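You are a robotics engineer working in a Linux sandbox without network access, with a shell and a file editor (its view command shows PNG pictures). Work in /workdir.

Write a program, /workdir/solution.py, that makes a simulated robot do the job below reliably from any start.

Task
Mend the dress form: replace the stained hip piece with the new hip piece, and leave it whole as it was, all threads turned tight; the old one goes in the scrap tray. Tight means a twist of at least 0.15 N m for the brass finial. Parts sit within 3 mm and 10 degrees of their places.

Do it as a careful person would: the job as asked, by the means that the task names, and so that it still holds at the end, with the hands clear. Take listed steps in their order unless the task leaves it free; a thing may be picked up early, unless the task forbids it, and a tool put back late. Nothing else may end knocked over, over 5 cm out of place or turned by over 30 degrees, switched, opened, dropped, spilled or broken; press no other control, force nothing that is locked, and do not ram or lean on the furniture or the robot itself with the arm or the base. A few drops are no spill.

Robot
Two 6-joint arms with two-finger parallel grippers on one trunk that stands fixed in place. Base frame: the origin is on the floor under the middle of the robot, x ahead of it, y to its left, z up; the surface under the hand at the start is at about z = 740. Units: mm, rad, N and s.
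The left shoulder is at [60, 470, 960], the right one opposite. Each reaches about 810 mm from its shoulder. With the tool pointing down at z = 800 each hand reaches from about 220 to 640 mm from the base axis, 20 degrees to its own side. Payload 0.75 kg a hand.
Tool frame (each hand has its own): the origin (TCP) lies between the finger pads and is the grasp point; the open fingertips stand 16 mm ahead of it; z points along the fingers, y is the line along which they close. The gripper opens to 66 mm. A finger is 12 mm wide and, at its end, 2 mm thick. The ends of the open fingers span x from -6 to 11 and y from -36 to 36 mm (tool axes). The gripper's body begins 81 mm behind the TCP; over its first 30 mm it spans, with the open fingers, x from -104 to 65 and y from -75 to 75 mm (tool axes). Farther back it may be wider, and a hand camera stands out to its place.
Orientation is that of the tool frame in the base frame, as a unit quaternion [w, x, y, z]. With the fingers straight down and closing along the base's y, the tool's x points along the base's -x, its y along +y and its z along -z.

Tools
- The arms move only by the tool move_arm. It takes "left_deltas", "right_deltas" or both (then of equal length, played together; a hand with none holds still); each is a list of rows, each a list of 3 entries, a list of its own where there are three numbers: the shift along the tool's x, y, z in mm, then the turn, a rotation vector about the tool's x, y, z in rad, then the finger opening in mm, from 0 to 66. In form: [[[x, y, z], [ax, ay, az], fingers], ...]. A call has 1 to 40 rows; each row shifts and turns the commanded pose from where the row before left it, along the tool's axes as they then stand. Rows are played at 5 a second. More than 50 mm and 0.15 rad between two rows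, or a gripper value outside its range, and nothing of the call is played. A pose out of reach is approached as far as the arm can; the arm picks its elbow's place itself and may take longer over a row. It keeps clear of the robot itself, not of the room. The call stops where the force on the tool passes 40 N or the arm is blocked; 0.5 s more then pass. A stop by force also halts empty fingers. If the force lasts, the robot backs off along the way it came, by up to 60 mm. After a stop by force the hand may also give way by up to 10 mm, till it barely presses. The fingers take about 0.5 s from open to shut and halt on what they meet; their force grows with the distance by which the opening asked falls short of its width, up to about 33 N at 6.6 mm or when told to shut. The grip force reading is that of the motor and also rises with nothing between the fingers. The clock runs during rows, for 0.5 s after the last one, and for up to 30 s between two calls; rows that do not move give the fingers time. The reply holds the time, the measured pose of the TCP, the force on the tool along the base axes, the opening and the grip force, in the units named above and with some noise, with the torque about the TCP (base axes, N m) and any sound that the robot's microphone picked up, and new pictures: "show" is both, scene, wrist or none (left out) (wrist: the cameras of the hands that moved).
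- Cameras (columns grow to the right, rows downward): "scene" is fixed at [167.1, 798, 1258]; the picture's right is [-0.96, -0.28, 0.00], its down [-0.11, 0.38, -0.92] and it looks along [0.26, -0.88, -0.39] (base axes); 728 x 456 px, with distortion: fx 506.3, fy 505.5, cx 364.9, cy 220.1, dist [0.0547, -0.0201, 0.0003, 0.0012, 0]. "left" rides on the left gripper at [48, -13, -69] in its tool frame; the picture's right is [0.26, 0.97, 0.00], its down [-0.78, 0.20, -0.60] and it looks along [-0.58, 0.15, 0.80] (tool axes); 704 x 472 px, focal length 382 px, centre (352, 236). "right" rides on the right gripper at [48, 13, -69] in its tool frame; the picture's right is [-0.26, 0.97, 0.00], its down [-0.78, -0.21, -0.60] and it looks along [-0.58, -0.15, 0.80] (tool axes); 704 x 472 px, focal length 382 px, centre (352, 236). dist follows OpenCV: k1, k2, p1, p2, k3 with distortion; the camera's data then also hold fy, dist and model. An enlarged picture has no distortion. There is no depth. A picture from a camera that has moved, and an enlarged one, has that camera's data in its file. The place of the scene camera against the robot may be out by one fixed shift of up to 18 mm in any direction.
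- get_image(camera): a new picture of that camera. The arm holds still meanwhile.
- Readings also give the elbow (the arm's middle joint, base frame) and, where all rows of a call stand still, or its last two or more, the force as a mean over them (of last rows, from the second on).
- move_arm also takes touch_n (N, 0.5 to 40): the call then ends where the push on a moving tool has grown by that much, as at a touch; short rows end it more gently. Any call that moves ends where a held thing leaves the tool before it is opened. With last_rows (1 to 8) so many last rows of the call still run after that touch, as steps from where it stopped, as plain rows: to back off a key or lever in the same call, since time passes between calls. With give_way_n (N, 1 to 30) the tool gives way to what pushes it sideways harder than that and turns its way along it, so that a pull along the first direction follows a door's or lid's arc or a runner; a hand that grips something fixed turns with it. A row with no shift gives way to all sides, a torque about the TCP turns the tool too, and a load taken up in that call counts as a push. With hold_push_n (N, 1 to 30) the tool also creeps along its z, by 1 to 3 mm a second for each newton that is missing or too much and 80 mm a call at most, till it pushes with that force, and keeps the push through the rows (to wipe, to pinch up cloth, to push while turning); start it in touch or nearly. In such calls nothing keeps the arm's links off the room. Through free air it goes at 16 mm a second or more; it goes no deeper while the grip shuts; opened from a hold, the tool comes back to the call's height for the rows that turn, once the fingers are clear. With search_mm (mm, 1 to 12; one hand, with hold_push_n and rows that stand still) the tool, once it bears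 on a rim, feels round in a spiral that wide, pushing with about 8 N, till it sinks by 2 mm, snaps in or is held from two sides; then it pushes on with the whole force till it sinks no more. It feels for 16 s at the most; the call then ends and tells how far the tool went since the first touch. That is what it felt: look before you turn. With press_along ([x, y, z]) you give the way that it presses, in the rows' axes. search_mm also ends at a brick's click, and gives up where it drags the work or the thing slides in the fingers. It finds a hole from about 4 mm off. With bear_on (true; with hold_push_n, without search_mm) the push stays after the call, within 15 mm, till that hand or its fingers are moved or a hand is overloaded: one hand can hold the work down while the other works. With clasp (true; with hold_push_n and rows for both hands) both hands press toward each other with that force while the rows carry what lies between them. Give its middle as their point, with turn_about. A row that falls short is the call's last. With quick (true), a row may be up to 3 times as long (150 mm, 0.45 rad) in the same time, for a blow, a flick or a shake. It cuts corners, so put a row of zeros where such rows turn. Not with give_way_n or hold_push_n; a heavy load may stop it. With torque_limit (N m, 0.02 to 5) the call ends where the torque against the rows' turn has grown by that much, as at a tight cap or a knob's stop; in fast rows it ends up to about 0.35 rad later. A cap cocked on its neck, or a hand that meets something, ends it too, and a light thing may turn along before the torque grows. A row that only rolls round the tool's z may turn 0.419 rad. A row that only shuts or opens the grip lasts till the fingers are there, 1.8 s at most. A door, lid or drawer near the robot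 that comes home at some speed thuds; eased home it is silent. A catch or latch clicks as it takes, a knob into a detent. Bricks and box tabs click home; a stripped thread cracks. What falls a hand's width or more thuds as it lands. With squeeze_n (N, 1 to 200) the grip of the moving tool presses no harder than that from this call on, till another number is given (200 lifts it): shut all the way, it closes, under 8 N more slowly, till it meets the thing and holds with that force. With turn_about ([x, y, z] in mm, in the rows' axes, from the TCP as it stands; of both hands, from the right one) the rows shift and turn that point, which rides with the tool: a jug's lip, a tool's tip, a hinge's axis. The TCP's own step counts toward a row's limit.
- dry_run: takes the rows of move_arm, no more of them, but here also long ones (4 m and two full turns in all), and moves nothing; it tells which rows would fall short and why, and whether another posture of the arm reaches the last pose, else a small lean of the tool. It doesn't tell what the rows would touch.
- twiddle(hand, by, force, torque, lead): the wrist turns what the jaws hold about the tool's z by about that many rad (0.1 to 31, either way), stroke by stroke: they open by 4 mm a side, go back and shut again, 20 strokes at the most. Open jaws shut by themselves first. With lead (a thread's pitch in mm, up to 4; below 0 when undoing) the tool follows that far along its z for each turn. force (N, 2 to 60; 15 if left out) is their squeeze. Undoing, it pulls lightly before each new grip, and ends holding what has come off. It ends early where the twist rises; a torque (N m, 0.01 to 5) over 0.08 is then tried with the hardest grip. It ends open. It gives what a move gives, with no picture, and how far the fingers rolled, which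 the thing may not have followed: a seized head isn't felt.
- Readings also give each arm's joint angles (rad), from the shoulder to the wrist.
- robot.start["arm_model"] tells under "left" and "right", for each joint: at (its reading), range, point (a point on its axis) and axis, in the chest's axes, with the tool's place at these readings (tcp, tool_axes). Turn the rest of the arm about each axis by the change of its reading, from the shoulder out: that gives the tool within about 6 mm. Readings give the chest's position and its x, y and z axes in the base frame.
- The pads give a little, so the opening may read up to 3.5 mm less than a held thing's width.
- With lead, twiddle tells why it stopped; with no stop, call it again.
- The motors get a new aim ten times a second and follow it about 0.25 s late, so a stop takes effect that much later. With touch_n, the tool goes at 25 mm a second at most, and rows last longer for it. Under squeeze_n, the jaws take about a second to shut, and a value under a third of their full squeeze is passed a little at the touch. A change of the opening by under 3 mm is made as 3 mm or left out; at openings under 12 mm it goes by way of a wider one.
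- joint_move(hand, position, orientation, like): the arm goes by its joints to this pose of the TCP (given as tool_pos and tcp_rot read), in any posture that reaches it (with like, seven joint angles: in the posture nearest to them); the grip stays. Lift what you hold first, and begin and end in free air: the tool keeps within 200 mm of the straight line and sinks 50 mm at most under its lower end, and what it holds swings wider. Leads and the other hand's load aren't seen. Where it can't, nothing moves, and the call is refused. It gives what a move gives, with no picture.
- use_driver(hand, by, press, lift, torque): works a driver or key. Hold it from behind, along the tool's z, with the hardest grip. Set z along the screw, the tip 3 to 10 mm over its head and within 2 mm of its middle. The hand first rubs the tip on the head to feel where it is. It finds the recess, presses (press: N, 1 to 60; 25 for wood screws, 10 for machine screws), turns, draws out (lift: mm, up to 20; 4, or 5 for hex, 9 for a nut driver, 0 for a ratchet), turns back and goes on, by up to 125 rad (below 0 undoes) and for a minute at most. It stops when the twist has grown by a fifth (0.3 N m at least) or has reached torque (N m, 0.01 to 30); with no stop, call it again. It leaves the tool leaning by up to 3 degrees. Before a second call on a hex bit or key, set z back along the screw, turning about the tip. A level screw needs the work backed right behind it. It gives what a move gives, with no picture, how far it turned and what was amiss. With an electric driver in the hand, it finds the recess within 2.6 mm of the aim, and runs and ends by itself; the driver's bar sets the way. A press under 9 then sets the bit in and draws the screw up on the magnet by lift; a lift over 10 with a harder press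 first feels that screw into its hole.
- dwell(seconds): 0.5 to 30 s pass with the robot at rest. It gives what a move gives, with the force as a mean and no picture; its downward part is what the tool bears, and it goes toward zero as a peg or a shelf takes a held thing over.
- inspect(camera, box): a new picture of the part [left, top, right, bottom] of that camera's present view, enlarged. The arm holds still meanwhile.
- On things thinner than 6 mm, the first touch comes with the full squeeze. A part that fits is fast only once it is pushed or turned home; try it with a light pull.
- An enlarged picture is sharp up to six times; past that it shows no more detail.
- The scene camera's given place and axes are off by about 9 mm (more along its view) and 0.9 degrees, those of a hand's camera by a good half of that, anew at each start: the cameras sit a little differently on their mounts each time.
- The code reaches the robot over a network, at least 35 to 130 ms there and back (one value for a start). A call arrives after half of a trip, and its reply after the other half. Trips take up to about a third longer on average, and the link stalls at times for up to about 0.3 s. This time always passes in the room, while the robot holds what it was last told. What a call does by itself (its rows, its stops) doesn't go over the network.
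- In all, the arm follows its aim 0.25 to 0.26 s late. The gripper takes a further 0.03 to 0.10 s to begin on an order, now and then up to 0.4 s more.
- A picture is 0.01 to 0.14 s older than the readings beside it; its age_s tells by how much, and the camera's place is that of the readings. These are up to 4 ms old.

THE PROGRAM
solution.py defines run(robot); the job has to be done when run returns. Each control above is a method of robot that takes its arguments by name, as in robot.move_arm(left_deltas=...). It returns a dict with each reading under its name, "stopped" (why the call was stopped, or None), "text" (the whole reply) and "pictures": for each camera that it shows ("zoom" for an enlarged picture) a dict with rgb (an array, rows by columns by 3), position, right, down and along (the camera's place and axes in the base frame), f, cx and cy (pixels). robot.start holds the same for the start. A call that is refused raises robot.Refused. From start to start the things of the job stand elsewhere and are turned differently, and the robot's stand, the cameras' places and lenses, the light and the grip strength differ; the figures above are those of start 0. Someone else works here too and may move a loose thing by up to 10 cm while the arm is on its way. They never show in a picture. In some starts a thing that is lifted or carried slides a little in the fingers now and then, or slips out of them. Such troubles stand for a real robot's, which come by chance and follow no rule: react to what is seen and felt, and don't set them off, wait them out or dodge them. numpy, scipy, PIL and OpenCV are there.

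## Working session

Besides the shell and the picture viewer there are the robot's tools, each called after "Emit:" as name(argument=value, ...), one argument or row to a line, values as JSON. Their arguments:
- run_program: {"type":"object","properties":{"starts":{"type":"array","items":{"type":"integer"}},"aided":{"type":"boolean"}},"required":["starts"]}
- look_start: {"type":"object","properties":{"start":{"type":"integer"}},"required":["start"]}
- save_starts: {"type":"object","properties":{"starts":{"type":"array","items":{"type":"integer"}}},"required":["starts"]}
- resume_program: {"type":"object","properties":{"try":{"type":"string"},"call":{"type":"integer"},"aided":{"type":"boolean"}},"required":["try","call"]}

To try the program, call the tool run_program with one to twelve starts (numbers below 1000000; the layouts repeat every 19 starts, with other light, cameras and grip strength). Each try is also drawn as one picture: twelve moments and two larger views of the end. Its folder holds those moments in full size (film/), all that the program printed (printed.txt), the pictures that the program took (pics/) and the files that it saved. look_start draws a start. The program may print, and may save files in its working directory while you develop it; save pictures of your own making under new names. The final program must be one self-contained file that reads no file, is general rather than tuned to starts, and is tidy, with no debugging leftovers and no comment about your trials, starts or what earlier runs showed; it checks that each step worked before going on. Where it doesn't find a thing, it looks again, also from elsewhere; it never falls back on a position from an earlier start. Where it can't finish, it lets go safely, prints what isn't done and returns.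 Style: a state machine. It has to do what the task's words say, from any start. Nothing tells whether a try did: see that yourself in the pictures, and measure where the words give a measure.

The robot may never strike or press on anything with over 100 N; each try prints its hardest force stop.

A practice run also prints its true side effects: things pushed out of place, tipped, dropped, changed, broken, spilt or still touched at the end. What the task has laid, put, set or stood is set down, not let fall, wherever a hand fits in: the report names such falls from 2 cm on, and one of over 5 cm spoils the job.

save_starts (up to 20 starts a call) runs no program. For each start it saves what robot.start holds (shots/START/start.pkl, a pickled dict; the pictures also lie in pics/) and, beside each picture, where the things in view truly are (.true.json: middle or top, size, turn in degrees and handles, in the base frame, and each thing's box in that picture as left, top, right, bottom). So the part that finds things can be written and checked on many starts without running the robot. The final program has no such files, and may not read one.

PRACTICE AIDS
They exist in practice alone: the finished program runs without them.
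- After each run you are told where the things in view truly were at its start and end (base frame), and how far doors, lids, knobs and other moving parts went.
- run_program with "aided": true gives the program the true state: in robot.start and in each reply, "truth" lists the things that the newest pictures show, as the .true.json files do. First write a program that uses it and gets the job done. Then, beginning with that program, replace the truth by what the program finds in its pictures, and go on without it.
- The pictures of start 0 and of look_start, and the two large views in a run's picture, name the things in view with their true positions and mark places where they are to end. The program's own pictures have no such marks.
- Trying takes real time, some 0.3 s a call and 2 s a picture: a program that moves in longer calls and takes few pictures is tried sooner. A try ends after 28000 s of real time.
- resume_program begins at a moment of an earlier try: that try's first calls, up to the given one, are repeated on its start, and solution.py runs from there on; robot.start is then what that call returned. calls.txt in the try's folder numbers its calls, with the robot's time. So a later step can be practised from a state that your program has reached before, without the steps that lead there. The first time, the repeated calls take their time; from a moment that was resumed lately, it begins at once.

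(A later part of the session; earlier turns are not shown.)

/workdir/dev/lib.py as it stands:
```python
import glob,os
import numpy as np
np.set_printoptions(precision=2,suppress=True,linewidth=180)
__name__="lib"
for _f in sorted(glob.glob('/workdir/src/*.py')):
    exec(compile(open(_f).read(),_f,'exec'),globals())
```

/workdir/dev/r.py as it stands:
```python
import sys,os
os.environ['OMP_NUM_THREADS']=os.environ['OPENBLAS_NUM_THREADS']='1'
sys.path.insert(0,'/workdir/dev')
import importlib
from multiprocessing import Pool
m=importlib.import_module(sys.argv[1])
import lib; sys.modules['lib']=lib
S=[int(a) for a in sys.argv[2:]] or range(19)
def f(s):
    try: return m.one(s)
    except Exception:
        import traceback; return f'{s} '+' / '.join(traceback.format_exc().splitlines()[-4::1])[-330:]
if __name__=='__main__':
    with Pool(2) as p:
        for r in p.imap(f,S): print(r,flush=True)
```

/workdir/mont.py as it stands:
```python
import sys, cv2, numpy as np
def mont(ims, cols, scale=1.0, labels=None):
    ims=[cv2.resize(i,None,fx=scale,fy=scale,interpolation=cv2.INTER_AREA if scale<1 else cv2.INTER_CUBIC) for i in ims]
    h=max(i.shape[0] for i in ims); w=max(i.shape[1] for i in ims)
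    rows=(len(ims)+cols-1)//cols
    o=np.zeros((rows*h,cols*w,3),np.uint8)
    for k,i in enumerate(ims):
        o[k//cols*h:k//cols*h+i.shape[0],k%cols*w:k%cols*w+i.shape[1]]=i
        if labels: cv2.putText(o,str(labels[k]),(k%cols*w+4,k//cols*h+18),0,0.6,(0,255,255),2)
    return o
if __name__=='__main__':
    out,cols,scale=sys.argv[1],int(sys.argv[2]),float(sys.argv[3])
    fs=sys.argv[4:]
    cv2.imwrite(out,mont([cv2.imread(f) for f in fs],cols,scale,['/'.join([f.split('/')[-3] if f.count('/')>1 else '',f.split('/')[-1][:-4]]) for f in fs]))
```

View /workdir/runs/040_start3/film.png

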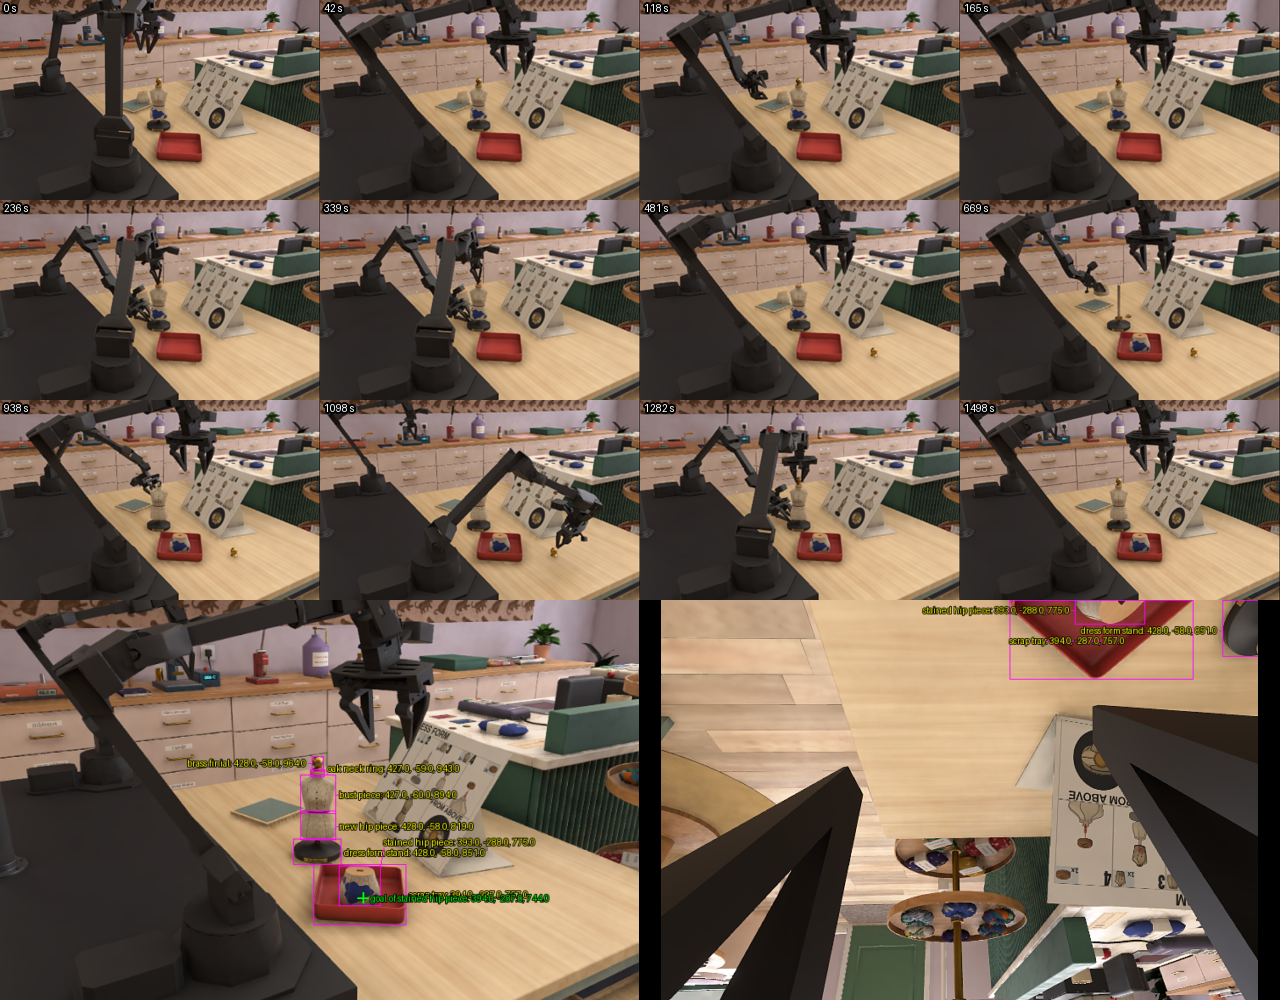

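```bash
cd /workdir/dev; time python3 r.py t_plan | cut -c1-200; cat build.sh
```

```text
0 [ 168 -592  932  628] turn l dip80 160 |fin l72 31>133 [440 418] |nec l72 29>247 [288 -76] |bus r44 35>213 [ 554 -228] |sta r33 164>18 T |new l47 217>92 P |bus r44 37>22 P |nec l72 57>18 P |fin l72 
1 [ 166 -697  934  526] turn r dip90 210 |fin r72 27>111 [440   0] |nec r90 18>149 [ 516 -456] |bus r38 17>239 [ 478 -190] |sta r33 19>11 T |new l47 179>357 P |bus r38 33>10 P |nec r90 29>14 P |fin r7
2 [ 196 -649  970  578] turn l dip72 160 |fin r72 33>153 [ 402 -418] |nec l72 31>178 [516 418] |bus r38 29>231 [ 554 -456] |sta r33 88>20 T |new l33 23>16 P |bus r38 26>14 P |nec l72 47>26 P 4s |fin r
3 [ 195 -638  968  587] turn r dip80 160 |fin r72 31>136 [ 554 -418] |nec l62 67>143 [516  76] |bus l44 38>235 [326 418] |sta r33 99>18 T |new l33 25>55 P |bus l44 38>35 P |nec l62 76>51 P 5s |fin r72
4 [ 203 -647  977  579] turn l dip90 210 |fin l72 32>83 [554 152] |nec r72 37>98 [516 -76] |bus r38 22>220 [ 516 -190] |sta r33 23>17 T |new l33 20>11 P |bus r38 28>10 P |nec r72 60>19 P |fin l72 32>1
5 [ 194 -547  969  680] turn l dip72 140 |fin l72 33>155 [440 190] |nec r72 32>182 [ 554 -418] |bus r38 181>273 [ 402 -418] |sta r33 97>12 T |new l33 55>636 [326 152] |new r20 106>92 P |bus r38 23>178
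6 [ 208 -641  979  583] turn l dip90 210 |fin l90 20>73 [478 114] |nec r72 35>95 [440 -38] |bus l38 19>240 [554 190] |sta r33 47>14 T |new l33 21>11 P |bus l38 25>11 P |nec r72 54>17 P |fin l90 28>9 P
7 [ 201 -745  966  476] turn r dip90 200 |fin r90 22>155 [ 516 -190] |nec r90 22>181 [288   0] |bus l38 70>226 [554 342] |sta r33 40>15 T |new l90 158>504 [402 380] 4s |new l33 19>89 P |bus l38 24>59 
8 [ 248 -648  933  575] turn l dip72 140 |fin l72 33>144 [364 -38] |nec l72 30>229 [326  76] |bus r38 57>301 [ 554 -456] |sta r33 82>18 T |new l33 24>10 P |bus r38 24>49 P |nec l72 52>19 P |fin l72 35
9 [ 169 -488  937  735] turn l dip80 160 |fin l72 30>97 [554 266] |nec l72 29>211 [326  38] |bus l58 128>492 [554 418] |sta l20 259>103 T |new l53 208>497 P |bus l58 130>120 P |nec l72 53>17 P |fin l7
10 [ 193 -537  962  686] turn l dip80 180 |fin l72 31>70 [326  38] |nec l72 28>162 [326 -76] |bus l38 18>298 [554 456] |sta l33 20>530 [440 -38] |sta r39 46>25 T |new l33 36>16 P |bus l38 23>11 P |nec
11 [ 195 -544  965  680] turn l dip72 160 |fin r72 46>154 [ 554 -380] |nec r72 36>189 [ 326 -418] |bus l38 24>317 [288 114] |sta r20 235>93 T |new l33 157>62 P |bus l38 25>8 P |nec r72 47>36 P |fin r7
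12 [ 167 -489  929  730] turn l dip90 200 |fin l90 15>118 [554 380] |nec l72 23>152 [440   0] |bus r38 27>179 [ 516 -304] |sta r33 39>22 T |new l33 26>11 P |bus r38 28>15 P |nec l72 60>24 P |fin l90 1
13 [ 184 -600  960  627] turn l dip90 200 |fin l90 21>67 [478 114] |nec l90 21>114 [516 266] |bus r44 37>217 [ 288 -114] |sta r33 81>21 T |new l47 257>182 P |bus r44 35>20 P |nec l90 32>9 P |fin l90 2
14 [ 203 -641  967  580] turn l dip72 120 |fin l72 33>93 [326 114] |nec l72 32>171 [326   0] |bus r44 34>163 [ 554 -380] |sta r47 114>84 T |new l33 23>27 P |bus r44 35>24 P |nec l72 54>19 P 4s |fin l7
15 [ 241 -539 1020  690] turn l dip90 210 |fin l72 29>75 [364   0] |nec l90 22>198 [326 114] |bus l38 18>310 [364 228] |sta l20 80>306 T |new l33 31>16 P |bus l38 27>12 P |nec l90 33>11 P |fin l72 33>
16 [ 199 -645  964  576] turn l dip72 120 |fin l72 32>73 [326  76] |nec l72 31>215 [364 152] |bus r44 175>188 [ 554 -418] |sta r39 349>37 T |new l90 184>820 [288 -38] |new r39 43>333 P |bus r44 34>163
17 [ 248 -706  923  523] turn r dip72 120 |fin r72 33>102 [ 554 -190] |nec r72 31>224 [326   0] |bus l38 24>296 [440 418] |sta r33 21>13 T |new l33 43>30 P |bus l38 24>15 P |nec r72 54>16 P |fin r72 3
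18 [ 254 -690  911  530] turn r dip72 120 |fin r72 33>108 [ 554 -380] |nec r72 32>157 [ 364 -152] |bus l44 93>232 [554  76] |sta l39 339>506 [402   0] |sta r33 36>9 T |new l39 88>327 P |bus l44 61>73 
#!/bin/bash
# builds the self-contained solution.py
cd /workdir; cat src/*.py > solution.py
python3 - <<'P'
import ast,re,collections
s=open('/workdir/solution.py').read();t=ast.parse(s)
words=collections.Counter(re.findall(r'[A-Za-z_][A-Za-z_0-9]*',s))
names=set()
for n in ast.walk(t):
    if isinstance(n,(ast.FunctionDef,ast.ClassDef)): names.add(n.name)
    elif isinstance(n,ast.Name) and isinstance(n.ctx,ast.Store): names.add(n.id)
    elif isinstance(n,ast.Attribute) and isinstance(n.ctx,ast.Store): names.add(n.attr)
    elif isinstance(n,ast.alias): names.add(n.asname or n.name)
    elif isinstance(n,ast.arg): names.add(n.arg)
print('used once:',sorted(n for n in names if words[n]==1))
print('long:',[(i+1,len(l)) for i,l in enumerate(s.split('\n')) if len(l)>120])
print(len(s.split('\n')),'lines')
P
real	1m31.055s
user	2m51.399s
sys	0m0.480s
```

```bash
cd /workdir; grep -n '!!\|way ' runs/039_start9/log.txt | cut -c1-140; grep -n '!!' runs/039_start2/log.txt runs/039_start14/log.txt | cut -c1-200
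```

```text
195: 448.9   way left dip80 az26 cost88 [554.  266.  738.7] yaw24 tilt0.0 0s
211: 475.7   way left dip72 az-15 cost16 [468.9  99.8 936.7] yaw-105 tilt0.0 1s
223: 493.5   way left dip72 az18 cost235 [326.   38.  738.7] yaw-72 tilt0.0 0s
237: 511.4 !! Hopeless('no hand can take the neck ring where it has to go')
268: 574.4   way left dip58 az-45 cost122 [468.3  99.5 849. ] yaw-45 tilt0.0 0s
280: 594.2   way left dip58 az47 cost527 [554.  418.  738.7] yaw48 tilt0.0 0s
294: 615.5   way left dip20 az-45 cost253 [468.6  99.8 786.9] yaw-45 tilt0.0 1s
307: 642.2   way left dip20 az-85 cost107 [ 364.5 -115.7  742.6] yaw-85 tilt0.0 1s
323: 666.3   way left dip53 az50 cost205 [406.6 323.8 749.8] yaw49 tilt18.1 1s
338: 695.1   way left dip53 az-45 cost480 [468.7 100.2 786.9] yaw-45 tilt0.0 0s
385: 804.3 !! Trouble("the new hip piece doesn't go on the post")
394: 811.7   way left dip53 az-49 cost424 [467.3 100.6 787.3] yaw-49 tilt0.0 0s
419: 871.1   way left dip58 az48 cost124 [555.  419.2 738.8] yaw48 tilt0.4 2s
435: 897.5   way left dip58 az-48 cost124 [468.3 100.7 849.5] yaw-48 tilt0.0 0s
458: 942.3   way left dip72 az-62 cost32 [328.1  35.5 739.2] yaw-152 tilt0.4 1s
473: 962.3   way left dip72 az-32 cost22 [468.7 100.  936.9] yaw-122 tilt0.0 0s
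498:1008.3   way left dip72 az39 cost19 [556.1 265.1 739.7] yaw-51 tilt1.2 1s
513:1035.1   way left dip72 az-15 cost21 [468.9  99.9 953. ] yaw-105 tilt0.0 0s
runs/039_start2/log.txt:223: 506.5 !! Hopeless('no hand can take the neck ring where it has to go')
runs/039_start2/log.txt:460: 939.2 !! Lost('the stand is not where it was')
runs/039_start14/log.txt:241: 538.2 !! OutOfReach('the left arm fell short of its aim')
runs/039_start14/log.txt:280: 594.4 !! Trouble('forced drop')
```

```bash
cd /workdir; sed -n 323,416p runs/039_start9/log.txt | cut -c1-250
```

```text
 666.3   way left dip53 az50 cost205 [406.6 323.8 749.8] yaw49 tilt18.1 1s
 671.6   go right [-0.   -0.51  1.87 -0.    1.5  -0.3 ] err [ 0.   0.5 -1.2]
 682.5   go left [-1.07  0.55  1.57 -2.43 -1.57  1.08] err [-0.9  1.2 -1.7]
 682.5   fit#98 1 new hip piece s0.78 n143 d[ 0.6  0.3 -0.4  0.  -0.  -0.2]
 684.5   go left [-0.96  0.57  1.72 -2.36 -1.39  1.03] err [ 0.1  2.  -1. ]
 684.5   fit#99 1 new hip piece s0.81 n152 d[-0.2  0.  -0.1  0.   0.1 -0. ]
 685.9   settle left [ 0.3  2.2 -1.6  0.4  0.4 -0.2] -> [0.6 0.2 0.3 0.1 0.3 0.3] miss 0.7 n1
 689.0   glide left [408. 303. 802.] left [-0.8  1.3 -0.1  0.4  0.2 -0.1] F [-0.6, 0.5, -0.1]
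 689.0   fit#100 1 new hip piece s0.80 n160 d[-0.2 -0.   0.1  0.  -0.   0.3]
 690.4   settle left [-0.9  1.3 -0.   0.5  0.2  0.3] -> [ 0.7  0.5 -0.4  0.2 -0.3  0.1] miss 1.0 n1
 691.9   jaws left 0 {'squeeze_n': 28.0} 47.4
 695.1   glide left [407. 303. 853.] left [ 0.7  0.2  0.1  0.3 -0.1 -0.1] F [0.0, -2.0, -0.6]
 695.1   fit#101 1 new hip piece s0.81 n158 d[ 0.1 -0.2  0.3 -0.1 -0.1 -0.1]
 695.1 == put call 277 new hip piece
 695.1    T dress form sta [467.0, 98.0, 851.0] -46.0 0; new hip piece [408.0, 313.0, 830.0] 47.0 18; bust piece [558.0, 416.0, 784.0] 47.0 0; oak neck ring [326.0, 35.0, 745.0] -14.0 0; brass finial [556.0, 263.0, 756.0] 173.0 0; stained hip pi [364
 695.1   way left dip53 az-45 cost480 [468.7 100.2 786.9] yaw-45 tilt0.0 0s
 708.4   go left [-0.74  0.24  1.43 -0.02  0.83  0.05] err [ 0.2 -0.6  0.5]
 708.4   fit#102 1 new hip piece s0.80 n158 d[ 0.1 -0.   0.   0.  -0.1 -0. ]
 713.0   go right [ 0.69  0.46  1.34  0.96  0.77 -1.25] err [ 3.1 -3.   1.2]
 723.6   go right [ 1.29  0.59  1.48  1.35 -0.84  0.27] err [-2.6  1.   1.9]
 723.6   fit#103 2 new hip piece s0.77 n292 d[ 0.5  0.5  0.1 -0.1  0.2 -0. ] | stand s0.62 n186 d[ 0.6 -0.   0.4  0.  -0.  -2.7]
 726.0   glide left [ 465.  104. 1024.] left [-0.4 -0.   1.   0.1 -0.2 -0.1] F [-0.3, 0.2, -1.5]
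 726.0   settle left [-0.4 -0.  -0.   0.1 -0.2 -0.1] -> [-0.4 -0.  -0.   0.1 -0.2 -0.1] miss 0.3 n0
 726.0   fit#104 1 new hip piece s0.76 n146 d[ 0.1 -0.3 -0.1  0.  -0.1 -0.3] | stand s0.61 n61 d[-0.1 -0.  -0.   0.  -0.  -0. ]
 728.4   glide left [ 465.  104. 1012.] left [-0.1 -1.   2.  -0.2 -0.3 -0.1] F [-0.1, -0.1, -0.8]
 731.1   glide left [465. 104. 995.] left [ 0.3 -0.2  0.4  0.   0.   0.1] F [-0.1, -0.4, -2.1]
 734.2   glide left [465. 104. 957.] left [ -1.9   0.9 -13.7   1.7   0.6  -1. ] F [-1.8, 2.9, 8.6]
 736.0   glide left [465. 104. 977.] left [-0.5  0.5  0.6 -0.   0.3  0.1] F [0.7, -1.3, -1.7]
 736.0   fit#105 1 new hip piece s0.76 n153 d[-0.4  0.7 -0.1  0.9  0.4  0. ] | stand s0.55 n28 d[-0.2 -0.1 -0.  -0.  -0.  -0.1]
 737.5   settle left [-0.6  0.7 -0.1 -0.9 -0.2  0.1] -> [-0.7  0.6 -0.1 -0.7 -0.5 -0.6] miss 0.5 n1
 737.5   fit#106 1 new hip piece s0.74 n151 d[ 0.1  0.   0.2  0.  -0.  -0. ] | stand s0.59 n29 d[-0.1  0.  -0.  -0.  -0.  -0. ]
 739.8   glide left [465. 104. 957.] left [ -3.1   2.2 -14.2   1.7   0.8  -0.7] F [-0.9, 1.9, 6.6]
 741.6   glide left [465. 104. 977.] left [-0.7 -0.   0.7  0.   0.4 -0.2] F [2.5, -1.8, -2.8]
 741.6   fit#107 1 new hip piece s0.76 n152 d[-0.5  0.5 -0.1  1.2  1.1  0. ] | stand s0.61 n29 d[-0.2  0.  -0.  -0.  -0.  -0.1]
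 746.8   settle left [-1.4  0.7 -0.1 -1.2 -0.7 -0.3] -> [-1.1  0.8 -0.6 -1.2 -0.8 -0.5] miss 0.8 n4
 746.8   fit#108 1 new hip piece s0.74 n151 d[ 0.3 -0.3 -0.1 -0.5 -0.5 -0.1] | stand s0.64 n29 d[-0.1 -0.1 -0.  -0.  -0.  -0. ]
 749.3   glide left [464. 104. 957.] left [ -3.4   2.  -14.4   2.    0.8  -1.2] F [-1.2, 1.4, 8.4]
 751.1   glide left [464. 104. 977.] left [-1.3  0.6 -0.9  0.1  0.4  0. ] F [2.1, -2.4, -1.1]
 751.1   fit#109 1 new hip piece s0.77 n152 d[-0.8  0.9  0.1  1.2  1.   0.1] | stand s0.69 n29 d[-0.1  0.  -0.   0.  -0.  -0. ]
 756.3   settle left [-1.7  0.9 -0.1 -1.1 -0.6 -0.1] -> [-1.7  1.  -0.6 -0.7 -0.7  0.1] miss 1.1 n4
 756.3   fit#110 1 new hip piece s0.76 n150 d[ 0.1  0.  -0.  -0.1  0.1 -0. ] | stand s0.69 n29 d[-0.1 -0.  -0.   0.  -0.  -0. ]
 761.7   settle left [-2.   0.8 -0.6 -0.7 -0.8  0.1] -> [-2.   0.  -0.8 -0.3 -1.3 -0.1] miss 1.0 n4
 761.7   fit#111 1 new hip piece s0.76 n152 d[ 0.3 -0.3 -0.  -0.3 -0.2 -0. ] | stand s0.68 n29 d[-0.1 -0.  -0.   0.  -0.  -0. ]
 766.9   settle left [-2.2  0.  -0.8 -0.1 -1.1 -0.1] -> [-1.5 -0.5 -1.7 -0.5 -1.1  1.3] miss 1.2 n4
 766.9   fit#112 1 new hip piece s0.76 n151 d[ 0.3 -0.4 -0.3 -0.5 -0.4  0. ] | stand s0.67 n29 d[-0.1  0.2 -0.  -0.  -0.  -0. ]
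 769.4   glide left [463. 105. 957.] left [ -2.8  -0.  -13.5   1.9   0.6  -1. ] F [-0.1, 1.8, 8.4]
 771.2   glide left [463. 105. 977.] left [-1.1  0.1 -1.4  0.3  0.3 -0.1] F [0.9, -0.7, -1.1]
 771.2   fit#113 1 new hip piece s0.78 n151 d[-0.4  0.5  0.   0.4  0.4 -0. ] | stand s0.60 n28 d[-0.1 -0.  -0.  -0.  -0.  -0. ]
 776.5   settle left [-1.3 -0.1 -0.  -0.1 -0.1 -0.1] -> [-1.2 -0.5 -0.8 -0.  -0.4  0.6] miss 1.0 n4
 776.5   fit#114 1 new hip piece s0.77 n149 d[ 0.3 -0.4  0.1 -0.4 -0.4  0. ] | stand s0.71 n29 d[-0.1  0.  -0.  -0.  -0.  -0. ]
 781.7   settle left [-1.3 -0.5 -0.8  0.3 -0.   0.6] -> [-1.2 -0.7 -0.9  0.2 -0.1  0.6] miss 1.1 n4
 781.7   fit#115 1 new hip piece s0.76 n149 d[ 0.  -0.3  0.  -0.2 -0.1  0. ] | stand s0.60 n28 d[-0.1  0.  -0.  -0.  -0.  -0. ]
 786.9   settle left [-1.2 -0.6 -0.9  0.4  0.   0.5] -> [-1.4 -0.9 -1.3  0.7 -0.2  0.8] miss 1.2 n4
 786.9   fit#116 1 new hip piece s0.77 n148 d[ 0.1  0.   0.1 -0.2 -0.2  0.1] | stand s0.65 n29 d[-0.1  0.1 -0.  -0.  -0.  -0. ]
 789.3   glide left [463. 105. 957.] left [ -2.7  -0.4 -14.    1.7   0.5  -0.8] F [-1.1, 4.0, 5.5]
 791.2   glide left [463. 105. 977.] left [-1.  -0.5  1.5  0.2  0.  -0.1] F [2.3, -1.9, -1.4]
 791.2   fit#117 1 new hip piece s0.76 n150 d[ 0.1 -0.2 -0.  -0.2 -0.2 -0.1] | stand s0.58 n27 d[-0.1  0.1 -0.  -0.  -0.  -0. ]
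 796.4   settle left [-1.  -0.5  0.   0.4  0.2 -0.1] -> [-1.1 -1.2 -0.9  0.7 -0.1  1.4] miss 1.1 n4
 796.4   fit#118 1 new hip piece s0.74 n153 d[-0.  -0.2 -0.3 -0.2 -0.1 -0. ] | stand s0.53 n28 d[-0.1  0.1 -0.  -0.  -0.  -0. ]
 801.8   settle left [-1.1 -1.1 -0.6  0.9  0.1  1.4] -> [-1.1 -1.3 -0.6  1.3 -0.6  0.2] miss 0.8 n4
 801.8   fit#119 1 new hip piece s0.75 n149 d[ 0.2  0.1  0.3 -0.1 -0.2  0.1] | stand s0.57 n28 d[-0.1 -0.  -0.  -0.  -0.  -0. ]
 804.3   glide left [463. 105. 957.] left [ -2.4  -0.9 -13.8   1.6   0.5  -0.9] F [-1.9, 3.0, 5.5]
 804.3 !! Trouble("the new hip piece doesn't go on the post")
 804.3 == recover call 352 
 804.3    T dress form sta [467.0, 99.0, 851.0] -47.0 0; new hip piece [467.0, 99.0, 945.0] -48.0 1; bust piece [558.0, 416.0, 784.0] 47.0 0; oak neck ring [326.0, 35.0, 745.0] -14.0 0; brass finial [556.0, 263.0, 756.0] 173.0 0; stained hip pi [364.
 804.3   fit#120 1 new hip piece s0.83 n159 d[-1.1 -0.  -0.3  0.4  0.6  0.4]
 811.7   glide left [ 464.  105. 1046.] left [ 0.3 -2.1 -1.  -0.2  0.  -0. ] F [-0.5, 0.5, -0.8]
 811.7 == decide call 355 
 811.7    T dress form sta [466.0, 98.0, 851.0] -47.0 0; new hip piece [466.0, 101.0, 1021.0] -48.0 1; bust piece [558.0, 416.0, 784.0] 47.0 0; oak neck ring [326.0, 35.0, 745.0] -14.0 0; brass finial [556.0, 263.0, 756.0] 173.0 0; stained hip pi [36
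 811.7 == put call 355 new hip piece
 811.7    T dress form sta [466.0, 98.0, 851.0] -47.0 0; new hip piece [466.0, 101.0, 1021.0] -48.0 1; bust piece [558.0, 416.0, 784.0] 47.0 0; oak neck ring [326.0, 35.0, 745.0] -14.0 0; brass finial [556.0, 263.0, 756.0] 173.0 0; stained hip pi [36
 811.7   way left dip53 az-49 cost424 [467.3 100.6 787.3] yaw-49 tilt0.0 0s
 818.7   go right [-0.   -0.51  1.87 -0.    1.5  -0.3 ] err [1.7 1.4 1.7]
 820.2   go left [-0.72  0.22  1.47 -0.1   0.79  0.17] err [ 0.9 -0.6 -1.3]
 820.2   fit#121 1 new hip piece s0.79 n159 d[ 0.2 -0.3 -0.  -0.3 -0.3 -0.1]
 824.9   go right [ 0.69  0.46  1.34  0.96  0.77 -1.25] err [-2.   3.2 -1.6]
 830.5   go right [ 1.17  0.44  1.74  0.87 -0.59  0.64] err [-1.7  0.2 -0.4]
 830.5   fit#122 2 new hip piece s0.76 n293 d[ 0.2  0.3  0.1 -0.3  0.3 -0.2] | stand s0.67 n186 d[ 1.4 -0.4  0.1  0.   0.   0.6]
 832.9   glide left [ 464.  104. 1024.] left [ 0.2 -1.9 -0.2 -0.4 -0.3  0.3] F [-0.4, 1.0, -1.2]
 837.9   settle left [ 0.2 -1.9 -1.2 -0.4 -0.3  0.3] -> [ 0.7  0.6  0.6 -0.5  0.1  1.8] miss 0.9 n4
 837.9   fit#123 1 new hip piece s0.73 n157 d[ 0.9 -0.2  0.4  0.3 -0.7 -0.1] | stand s0.64 n66 d[-0.1  0.1  0.1  0.   0.  -0. ]
 840.3   glide left [ 464.  105. 1012.] left [-0.2 -1.3  1.  -0.   0.2 -0.2] F [0.8, -2.3, -0.4]
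 843.0   glide left [464. 105. 995.] left [-0.3  0.1  0.7 -0.   0.1 -0.1] F [-0.5, -1.3, -0.6]
 846.0   glide left [464. 105. 957.] left [-0.8 -0.3 -0.2 -0.1  0.2  0. ] F [1.5, -1.4, -0.2]
 849.3   glide left [464. 105. 917.] left [-0.  -0.1 -0.4  0.1  0.2  0.1] F [1.3, -0.9, -0.3]
 852.5   glide left [464. 105. 877.] left [-0.4 -0.1 -1.5  0.2  0.3 -0.1] F [0.8, -1.5, 0.1]
 855.4   glide left [464. 105. 849.] left [-0.1 -0.1  0.7 -0.  -0.  -0. ] F [0.5, -2.2, -2.4]
 857.0   glide left [464. 105. 843.] left [-0.3  0.3 -1.6  0.3  0.4  0.2] F [0.0, 0.9, -0.7]
 858.7   glide left [464. 105. 840.] left [-0.7  0.5 -4.4  0.4  0.4 -0.1] F [-4.2, 3.6, 4.8]
 860.5   jaws left 66.0 {} 65.9
 871.1   go right [ 0.7   0.73  1.47 -1.82 -0.54  1.4 ] err [ 0.3  3.5 -0.3]
 871.1   fit#124 1 new hip piece s0.69 n202 d[-1.2  0.5 -0.4  0.5  0.6  0.3] | stand s0.67 n100 d[-0.3  0.4  0.   0.   0.   0.3]
 871.1 == decide call 381 
 871.1    T dress form sta [466.0, 98.0, 851.0] -47.0 0; new hip piece [466.0, 98.0, 819.0] -48.0 0; bust piece [558.0, 416.0, 784.0] 47.0 0; oak neck ring [326.0, 35.0, 745.0] -14.0 0; brass finial [556.0, 263.0, 756.0] 173.0 0; stained hip pi [364.
```

```bash
cd /workdir; sed -n 395,475p runs/039_start2/log.txt | cut -c1-250
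```

```text
 805.8   fit#115 1 bust piece s0.71 n258 d[-0.   0.1  0.1  0.  -0.  -0. ] | stand s0.72 n123 d[ 0.5 -1.1 -0.1 -0.   0.  -1.7]
 805.8 == decide call 336 
 805.8    T dress form sta [367.0, -1.0, 851.0] -25.0 0; new hip piece [367.0, -1.0, 819.0] 154.0 0; bust piece [366.0, -3.0, 894.0] -25.0 0; oak neck ring [559.0, -452.0, 745.0] -131.0 0; brass finial [444.0, -415.0, 756.0] -54.0 0; stained hip pi [
 805.8 == take call 336 neck ring
 805.8    T dress form sta [367.0, -1.0, 851.0] -25.0 0; new hip piece [367.0, -1.0, 819.0] 154.0 0; bust piece [366.0, -3.0, 894.0] -25.0 0; oak neck ring [559.0, -452.0, 745.0] -131.0 0; brass finial [444.0, -415.0, 756.0] -54.0 0; stained hip pi [
 805.8   way right dip72 az127 cost49 [ 554.9 -457.5  739. ] yaw37 tilt0.7 2s
 814.1   go left [ 0.   -0.51  1.87  0.    1.5   0.3 ] err [-0.9 -0.1 -1. ]
 817.9   go right [-0.12  0.86  0.88  0.26  1.61 -2.4 ] err [-1.5  0.7  3.2]
 817.9   fit#116 1 neck ring s0.65 n130 d[ 0.1 -0.3  0.1 -0.6 -0.7  0. ]
 819.9   go right [-0.09  0.88  1.08  0.27  1.39 -2.43] err [1.2 1.  0.1]
 819.9   fit#117 1 neck ring s0.60 n135 d[-0.1 -0.1 -0.  -0.4 -0.1  0. ]
 819.9   settle right [ 0.5  1.7  0.5 -1.1 -0.8 -0.3] -> [ 0.5  1.7  0.5 -1.1 -0.8 -0.3] miss 2.0 n0
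 822.3   glide right [ 556. -459.  758.] left [ 1.2 -1.5  0.2  0.1 -0.1  0.1] F [1.2, 0.5, -0.2]
 822.3   fit#118 1 neck ring s0.64 n133 d[ 0.1 -0.1  0.   0.1 -0.   0. ]
 823.6   settle right [ 1.3 -1.5  0.2  0.2 -0.2  0.1] -> [0.5 0.3 0.6 0.7 0.1 0.1] miss 0.9 n1
 825.1   jaws right 0 {'squeeze_n': 28.0} 29.4
 828.3   glide right [ 555. -459.  807.] left [ 0.9  0.1 -1.1  0.1 -0.1 -0.1] F [-2.8, -0.6, -0.3]
 828.3   fit#119 1 neck ring s0.60 n120 d[-0.5 -0.7  0.6 -0.2 -0.3 -0. ]
 828.3 == put call 347 neck ring
 828.3    T dress form sta [367.0, -1.0, 851.0] -25.0 0; new hip piece [367.0, -1.0, 819.0] 154.0 0; bust piece [366.0, -3.0, 894.0] -25.0 0; oak neck ring [557.0, -452.0, 796.0] -131.0 0; brass finial [444.0, -415.0, 756.0] -54.0 0; stained hip pi [
 828.3   way right dip72 az123 cost27 [368.5  -5.4 937.8] yaw33 tilt0.0 0s
 836.2   go right [ 0.88  0.71  0.69  0.33  1.62 -1.28] err [-0.8 -0.8  4.9]
 836.2   fit#120 1 neck ring s0.63 n120 d[ 0.  -0.1  0.  -0.2  0.2 -0. ]
 841.2   go left [-0.49  0.37  1.95 -1.63  1.25  0.97] err [-0.9  2.   0.8]
 853.3   go left [-1.48  0.33  2.02  1.87  1.1   2.57] err [ 1.8  0.6 -0.8]
 853.3   fit#121 2 neck ring s0.59 n218 d[-1.5 -0.7 -0.9 -0.1 -0.6  0. ] | stand s0.55 n384 d[-1.3 -0.7 -0.5 -0.   0.   2.3]
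 855.4   glide right [370.  -6. 985.] left [ 0.6  0.8  3.2  0.4 -0.1 -0.1] F [0.1, 0.4, -0.3]
 857.2   glide right [370.  -6. 969.] left [ 0.1  0.4 -0.9 -0.   0.1 -0.1] F [1.2, 1.4, 0.1]
 857.2   settle right [ 0.1  0.4 -0.9 -0.   0.1 -0.1] -> [ 0.1  0.4 -0.9 -0.   0.1 -0.1] miss 0.5 n0
 857.2   fit#122 1 neck ring s0.74 n89 d[-0.7  0.8  0.3  1.2  1.2 -0. ] | stand s0.53 n132 d[ 0.1  0.1 -0.   0.   0.  -0. ]
 859.9   glide right [370.  -7. 958.] left [ 0.3 -0.1 -0.3  0.1 -0.   0. ] F [1.5, 0.1, -0.1]
 861.5   glide right [370.  -7. 954.] left [ 0.8  0.6 -1.6  0.1 -0.1  0.2] F [-4.0, -3.1, -1.9]
 863.1   glide right [370.  -7. 951.] left [ 0.5 -0.1 -4.5 -0.4  0.2 -0.1] F [-1.1, -0.8, 0.0]
 864.9   glide right [370.  -7. 948.] left [ 0.3 -1.1 -7.6 -0.7  0.2  0. ] F [-0.8, -2.0, 4.2]
 866.7   jaws right 50.5 {} 50.5
 870.3   go left [-1.48  0.36  2.02  1.84  1.04  2.56] err [ 0.2  0.1 -1. ]
 870.3   fit#123 1 neck ring s0.71 n130 d[ 0.6  0.6 -0.4 -0.6  0.4  0. ] | stand s0.61 n174 d[ 0.1  0.6  0.  -0.  -0.  -0.3]
 870.3 == decide call 366 
 870.3    T dress form sta [367.0, -1.0, 851.0] -25.0 0; new hip piece [367.0, -1.0, 819.0] 154.0 0; bust piece [366.0, -3.0, 894.0] -25.0 0; oak neck ring [368.0, 0.0, 943.0] -133.0 0; brass finial [444.0, -415.0, 756.0] -54.0 0; stained hip pi [429
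 870.3 == take call 366 finial
 870.3    T dress form sta [367.0, -1.0, 851.0] -25.0 0; new hip piece [367.0, -1.0, 819.0] 154.0 0; bust piece [366.0, -3.0, 894.0] -25.0 0; oak neck ring [368.0, 0.0, 943.0] -133.0 0; brass finial [444.0, -415.0, 756.0] -54.0 0; stained hip pi [429
 870.3   way right dip72 az-132 cost30 [ 440.8 -419.2  739.6] yaw138 tilt0.9 1s
 882.0   go left [ 0.   -0.51  1.87  0.    1.5   0.3 ] err [-0.2 -0.4 -0.5]
 892.1   go right [ 0.27  0.5   1.51 -0.14  1.39  2.58] err [-0.2 -0.2 -0.6]
 892.1   fit#124 1 finial s0.71 n111 d[ 0.2  0.2  0.1 -0.   0.3 -0. ]
 894.0   go right [ 0.25  0.56  1.66 -0.16  1.18  2.6 ] err [-0.9 -0.6 -0.5]
 894.0   fit#125 1 finial s0.71 n127 d[-0.1 -0.2 -0.4 -0.   0.3 -0. ]
 894.0   settle right [-0.2 -0.5 -0.8  0.   0.8 -0.1] -> [-0.2 -0.5 -0.8  0.   0.8 -0.1] miss 1.0 n0
 896.4   glide right [ 443. -418.  766.] left [ 0.3  0.  -2.  -0.3  0.4 -0. ] F [0.5, 0.5, -0.4]
 896.4   fit#126 1 finial s0.71 n138 d[ 0.1 -0.1  0.3 -0.2  0.2  0. ]
 900.2   settle right [ 0.5  0.  -1.7 -0.5  0.5 -0. ] -> [ 0.3 -0.4 -0.7 -0.6  0.9  0.1] miss 0.9 n3
 901.7   jaws right 0 {'squeeze_n': 28.0} 23.8
 904.9   glide right [ 443. -417.  816.] left [ 0.5  0.3  2.5  0.1 -0.3  0.1] F [1.1, -0.3, -2.1]
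 904.9   fit#127 1 finial s0.75 n125 d[ 0.1 -0.1  0.2 -0.4 -0.5 -0. ]
 904.9 == put call 381 finial
 904.9    T dress form sta [367.0, -1.0, 851.0] -25.0 0; new hip piece [367.0, -1.0, 819.0] 154.0 0; bust piece [366.0, -3.0, 894.0] -25.0 0; oak neck ring [368.0, 0.0, 943.0] -133.0 0; brass finial [444.0, -415.0, 804.0] -54.0 0; stained hip pi [429
 904.9   way right dip72 az35 cost27 [367.5  -5.4 953.3] yaw-55 tilt0.0 0s
 915.9   go right [ 1.03  0.52  0.99 -0.09  1.34  0.37] err [2.  0.1 3.3]
 915.9   fit#128 1 finial s0.76 n125 d[-0.  -0.   0.  -0.2  0.   0. ]
 920.9   go left [-0.57  0.2   1.8  -1.13  0.98  1.69] err [-0.6  2.4 -2.5]
 932.0   go left [-1.35  0.16  2.25  2.28  0.88  2.36] err [ 1.5 -0.9  0.2]
 932.0   fit#129 2 finial s0.57 n297 d[-0.3 -0.1 -0.9 -1.4  1.7 -0. ] | stand s0.43 n493 d[ 0.5  0.5  0.1 -0.   0.  -0. ]
 934.3   glide right [366.  -7. 994.] left [-1.4 -0.8  3.2  0.2 -0.   0.2] F [0.9, 2.6, 0.3]
 939.2   settle right [-1.4 -0.8  2.2  0.2 -0.   0.2] -> [ 0.2 -0.4  0.8  0.2 -0.4 -0. ] miss 0.6 n4
 939.2   fit#130 1 finial s0.58 n137 d[ 0.4  0.   0.2  0.7 -1.2  0. ] | stand s0.28 n221 d[-0.2  0.  -0.  -0.  -0.   0.1]
 939.2 !! Lost('the stand is not where it was')
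 939.2 == recover call 395 
 939.2    T dress form sta [367.0, -1.0, 851.0] -25.0 0; new hip piece [367.0, -1.0, 819.0] 154.0 0; bust piece [366.0, -3.0, 894.0] -25.0 0; oak neck ring [368.0, 0.0, 943.0] -133.0 0; brass finial [367.0, 0.0, 982.0] 113.0 1; stained hip pi [429.0,
 939.2   fit#131 1 finial s0.74 n125 d[ 0.3  0.1  0.8  1.4 -1.5 -0. ]
 944.2   glide right [ 365.   -6. 1015.] left [ 1.   0.8  2.6  0.2 -0.3  0. ] F [-2.2, -2.5, -1.3]
 951.3   go right [-0.   -0.51  1.87 -0.    1.5  -0.3 ] err [1.7 1.3 0.2]
 964.1   go left [-0.97  0.38  1.18 -0.17  1.51 -0.73] err [-0.5  0.5 -0.3]
 969.2   go left [-0.9   0.73  0.56  0.12  1.87  1.5 ] err [ 0.1 -0.4 -2. ]
 976.3   go left [-1.17  0.73  0.57  0.11  1.65 -2.23] err [-1.8 -0.4  1.6]
 981.5   go left [-0.5   0.28  1.27 -0.39  1.74  0.51] err [-1.4  0.   1.2]
 981.5   fit#132 4 stand s0.45 n2704 d[ 2.3  1.3 -0.1 -0.   0.  -2.7]
 985.0   go left [-0.56  0.43  1.35 -0.64  1.48  0.42] err [0.3 0.2 2.5]
 988.8   go left [-1.31  0.42  1.23  0.36  1.37 -1.25] err [-0.   1.4 -5.6]
 988.8   fit#133 2 stand s0.51 n1336 d[-1.1 -0.2  0.4  0.   0.   0.3]
 991.8   go left [-1.46  0.65  1.16  0.97  1.48 -1.82] err [ 0.2 -0.4 -1. ]
 991.8   fit#134 1 neck ring s0.73 n132 d[-0.6  0.9  0.1  0.2  0.1  0. ] | stand s0.57 n140 d[-0.   0.1 -0.1 -0.  -0.   0.4]
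```

```bash
cd /workdir; sed -n 475,900p runs/039_start2/log.txt | grep -v 'swing\|jaws\|fit#\|settle' | cut -c1-210 | head -70; python3 mont.py /tmp/m.png 2 0.8 runs/039_start2/f/129.jpg runs/039_start2/f/130.jpg
```

```text
 991.8 == decide call 410 
 991.8    T dress form sta [367.0, -1.0, 851.0] -25.0 0; new hip piece [367.0, -1.0, 819.0] 154.0 0; bust piece [366.0, -3.0, 894.0] -25.0 0; oak neck ring [368.0, 0.0, 943.0] -133.0 0; brass finial [316.0, -47
 991.8 == put call 410 finial
 991.8    T dress form sta [367.0, -1.0, 851.0] -25.0 0; new hip piece [367.0, -1.0, 819.0] 154.0 0; bust piece [366.0, -3.0, 894.0] -25.0 0; oak neck ring [368.0, 0.0, 943.0] -133.0 0; brass finial [316.0, -47
 991.8   way right dip72 az65 cost33 [367.8  -5.2 953.3] yaw-25 tilt0.0 0s
 997.4   go left [ 0.   -0.51  1.87  0.    1.5   0.3 ] err [ 0.  -1.7  0.9]
1004.3   go right [ 0.97  0.5   1.02  0.08  1.3  -0.23] err [1.7 1.6 0.8]
1009.7   go left [-0.69  0.04  2.01 -1.23  0.64  1.6 ] err [ 0.1  0.5 -0.3]
1023.6   go left [-1.42  0.19  1.81 -1.94 -0.91  1.4 ] err [ 0.9 -1.8 -0.4]
1025.9   glide right [368.  -7. 994.] left [-1.5 -1.8  0.  -0.2  0.3 -0.2] F [1.8, 3.2, 1.0]
1030.8   glide right [367.  -7. 982.] left [ 0.4  0.6  1.5  0.4 -0.  -0.1] F [-1.7, -0.7, -2.6]
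1032.0   glide right [367.  -7. 979.] left [ 0.3  0.4 -1.   0.1  0.1 -0. ] F [-1.3, -0.6, -0.2]
1038.2   go left [-1.28  0.05  1.99 -1.99 -0.56  1.64] err [-0.8 -0.1  1.1]
1038.2 == decide call 429 
1038.2    T dress form sta [367.0, -1.0, 851.0] -25.0 0; new hip piece [367.0, -1.0, 819.0] 154.0 0; bust piece [367.0, -3.0, 894.0] -24.0 0; oak neck ring [367.0, 0.0, 943.0] -132.0 0; brass finial [367.0, -1.
1038.2 == tighten call 429 
1038.2    T dress form sta [367.0, -1.0, 851.0] -25.0 0; new hip piece [367.0, -1.0, 819.0] 154.0 0; bust piece [367.0, -3.0, 894.0] -24.0 0; oak neck ring [367.0, 0.0, 943.0] -132.0 0; brass finial [367.0, -1.
1043.1   go right [-0.   -0.51  1.87 -0.    1.5  -0.3 ] err [0.9 1.6 0.1]
1047.9   go left [-1.    0.44  2.37  0.03 -0.68 -0.03] err [1.3 1.4 0.5]
1050.8   glide left [339.  39. 782.] left [ 0.5 -0.9  0.6 -0.3 -0.2 -0.1] F [-0.1, -0.6, -0.5]
1052.6   glide left [339.  39. 772.] left [ 0.6  1.4 -2.4  0.2  0.4  0.6] F [0.3, -0.1, 0.2]
1058.9   go right [ 0.98  0.45  1.13  0.03  1.22 -0.05] err [-0.9 -0.9  1.5]
1058.9   height 213.94 stand [368.1  -4.8 739.3] yaw-26 tilt0.0 [([367.0, -1.0, 851.0], -25.0), ([367.0, -1.0, 970.0], 147.0)]
1062.3   glide right [367.  -6. 980.] left [-0.  -0.8  0.8 -0.   0.1 -0.1] F [0.8, 0.7, 0.3]
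1065.8   height 213.94 stand [368.2  -4.7 739.3] yaw-26 tilt0.0 [([367.0, -1.0, 851.0], -25.0), ([367.0, -1.0, 970.0], 147.0)]
1084.0   height 213.50 stand [368.1  -4.6 739.5] yaw-26 tilt0.0 [([367.0, -1.0, 851.0], -25.0), ([367.0, -1.0, 969.0], -12.0)]
1103.6   height 213.05 stand [368.3  -4.7 739.2] yaw-26 tilt0.0 [([367.0, -1.0, 851.0], -25.0), ([367.0, -1.0, 969.0], -171.0)]
1125.4   height 212.61 stand [368.4  -4.8 739.3] yaw-26 tilt0.0 [([367.0, -1.0, 851.0], -25.0), ([367.0, -1.0, 969.0], 30.0)]
1147.5   height 212.16 stand [368.4  -5.2 739.6] yaw-26 tilt0.0 [([367.0, -1.0, 851.0], -25.0), ([367.0, -1.0, 968.0], -129.0)]
1165.7   height 211.72 stand [368.4  -5.3 739.6] yaw-26 tilt0.0 [([367.0, -1.0, 851.0], -25.0), ([367.0, -1.0, 968.0], 73.0)]
1185.5   height 211.27 stand [368.7  -5.2 739.2] yaw-26 tilt0.0 [([368.0, -1.0, 851.0], -25.0), ([368.0, -1.0, 967.0], -87.0)]
1207.8   height 210.83 stand [368.6  -5.4 739.3] yaw-26 tilt0.0 [([368.0, -1.0, 851.0], -25.0), ([368.0, -1.0, 967.0], 113.0)]
1226.2   height 210.38 stand [368.6  -5.4 739.4] yaw-26 tilt0.0 [([368.0, -1.0, 851.0], -25.0), ([368.0, -1.0, 966.0], -46.0)]
1244.3   height 209.94 stand [368.6  -5.7 739.3] yaw-26 tilt0.0 [([368.0, -2.0, 851.0], -26.0), ([368.0, -2.0, 966.0], 154.0)]
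1269.4   height 209.50 stand [369.1  -7.7 739.4] yaw-29 tilt0.0 [([368.0, -4.0, 851.0], -28.0), ([368.0, -4.0, 966.0], -7.0)]
1288.8   height 209.05 stand [369.6  -8.8 739.5] yaw-30 tilt0.0 [([369.0, -5.0, 851.0], -30.0), ([369.0, -5.0, 965.0], -166.0)]
1308.6   height 208.61 stand [369.6  -9.  739.3] yaw-31 tilt0.0 [([369.0, -5.0, 851.0], -30.0), ([369.0, -5.0, 965.0], 34.0)]
1328.0   height 208.16 stand [370.1 -10.8 739.6] yaw-33 tilt0.0 [([369.0, -7.0, 851.0], -32.0), ([369.0, -7.0, 964.0], -126.0)]
1330.7   glide left [337.  37. 777.] left [-0.4  0.7  1.   0.   0.1  0.1] F [1.0, -0.2, -0.6]
1333.8   glide left [342.  33. 782.] left [ 0.8 -1.   2.  -0.5 -0.3  0.1] F [-0.2, 1.0, -0.8]
1336.8   glide left [342.  33. 772.] left [-1.3 -0.1 -1.9  0.3  0.1 -0.3] F [-0.5, 0.7, 4.2]
1338.2   height 208.16 stand [370.5 -11.3 740.2] yaw-34 tilt0.0 [([369.0, -7.0, 851.0], -32.0), ([369.0, -7.0, 964.0], -126.0)]
1357.0   glide left [340.  33. 778.] left [-0.1  0.5  0.6  0.1  0.1  0.1] F [0.6, -0.4, -0.7]
1363.5   go left [-1.1   0.1   2.34 -0.19 -0.63 -1.2 ] err [ 0.8  0.5 -2.4]
1363.5 == decide call 657 
1363.5    T dress form sta [369.0, -7.0, 851.0] -32.0 0; new hip piece [369.0, -7.0, 819.0] 146.0 0; bust piece [368.0, -9.0, 894.0] -32.0 0; oak neck ring [369.0, -7.0, 943.0] -140.0 0; brass finial [369.0, -7
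1363.5 == inspect call 657 
1363.5    T dress form sta [369.0, -7.0, 851.0] -32.0 0; new hip piece [369.0, -7.0, 819.0] 146.0 0; bust piece [368.0, -9.0, 894.0] -32.0 0; oak neck ring [369.0, -7.0, 943.0] -140.0 0; brass finial [369.0, -7
1368.2   go left [ 0.   -0.51  1.87  0.    1.5   0.3 ] err [ 0.8 -3.2 -0.3]
1372.1   go right [ 1.1   0.47  1.44 -0.35  1.49  0.89] err [-1.2  1.7 -1.5]
1376.7   go right [ 0.11  0.63  1.23  0.49  1.75 -1.13] err [-0.7  1.9 -1.4]
1379.6   go right [ 0.52  0.6   0.99  0.66  1.77 -0.64] err [-0.1  1.6  1. ]
1383.4   go right [ 1.39  0.66  0.83 -0.42  1.79  0.51] err [ 0.6  1.7 -0.6]
1388.8   go right [-0.   -0.51  1.87 -0.    1.5  -0.3 ] err [-0.3 -2.9 -1.8]
1388.8 END dress form sta [369.0, -7.0, 851.0] -32.0 0; new hip piece [369.0, -7.0, 819.0] 146.0 0; bust piece [368.0, -9.0, 894.0] -32.0 0; oak neck ring [369.0, -7.0, 943.0] -140.0 0; brass finial [369.0, -7.
```

View /tmp/m.png

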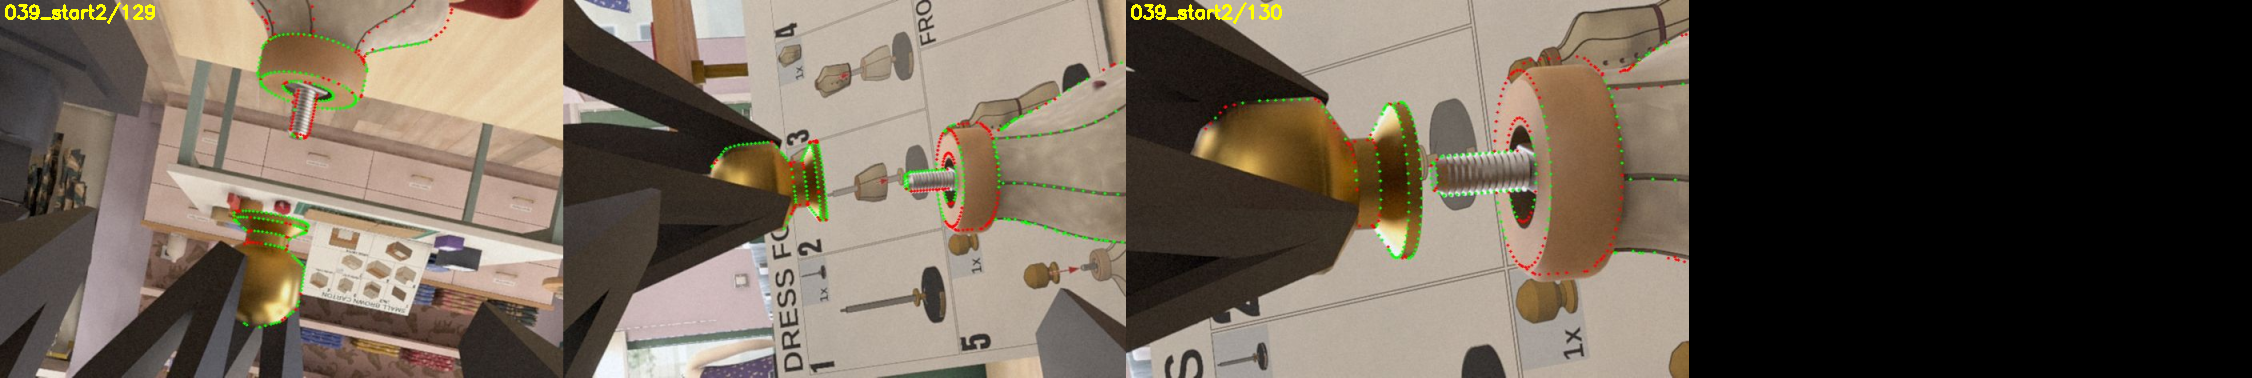

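```bash
cd /workdir; dev/build.sh; rm -rf snap/src_13; cp -r src snap/src_13; cp solution.py snap/solution_041.py; python3 -c "
import importlib.util as u
s=u.spec_from_file_location('s','solution.py');m=u.module_from_spec(s);s.loader.exec_module(m);print('imports ok')"; grep -n 'open(\|pickle\|truth' solution.py
```

```text
used once: ['__call__', '__enter__', '__exit__', '__lt__', '__matmul__', 'decide', 'recover']
long: []
2494 lines
imports ok
226:        """How far the wrist is from straight, as read or in truth."""
```

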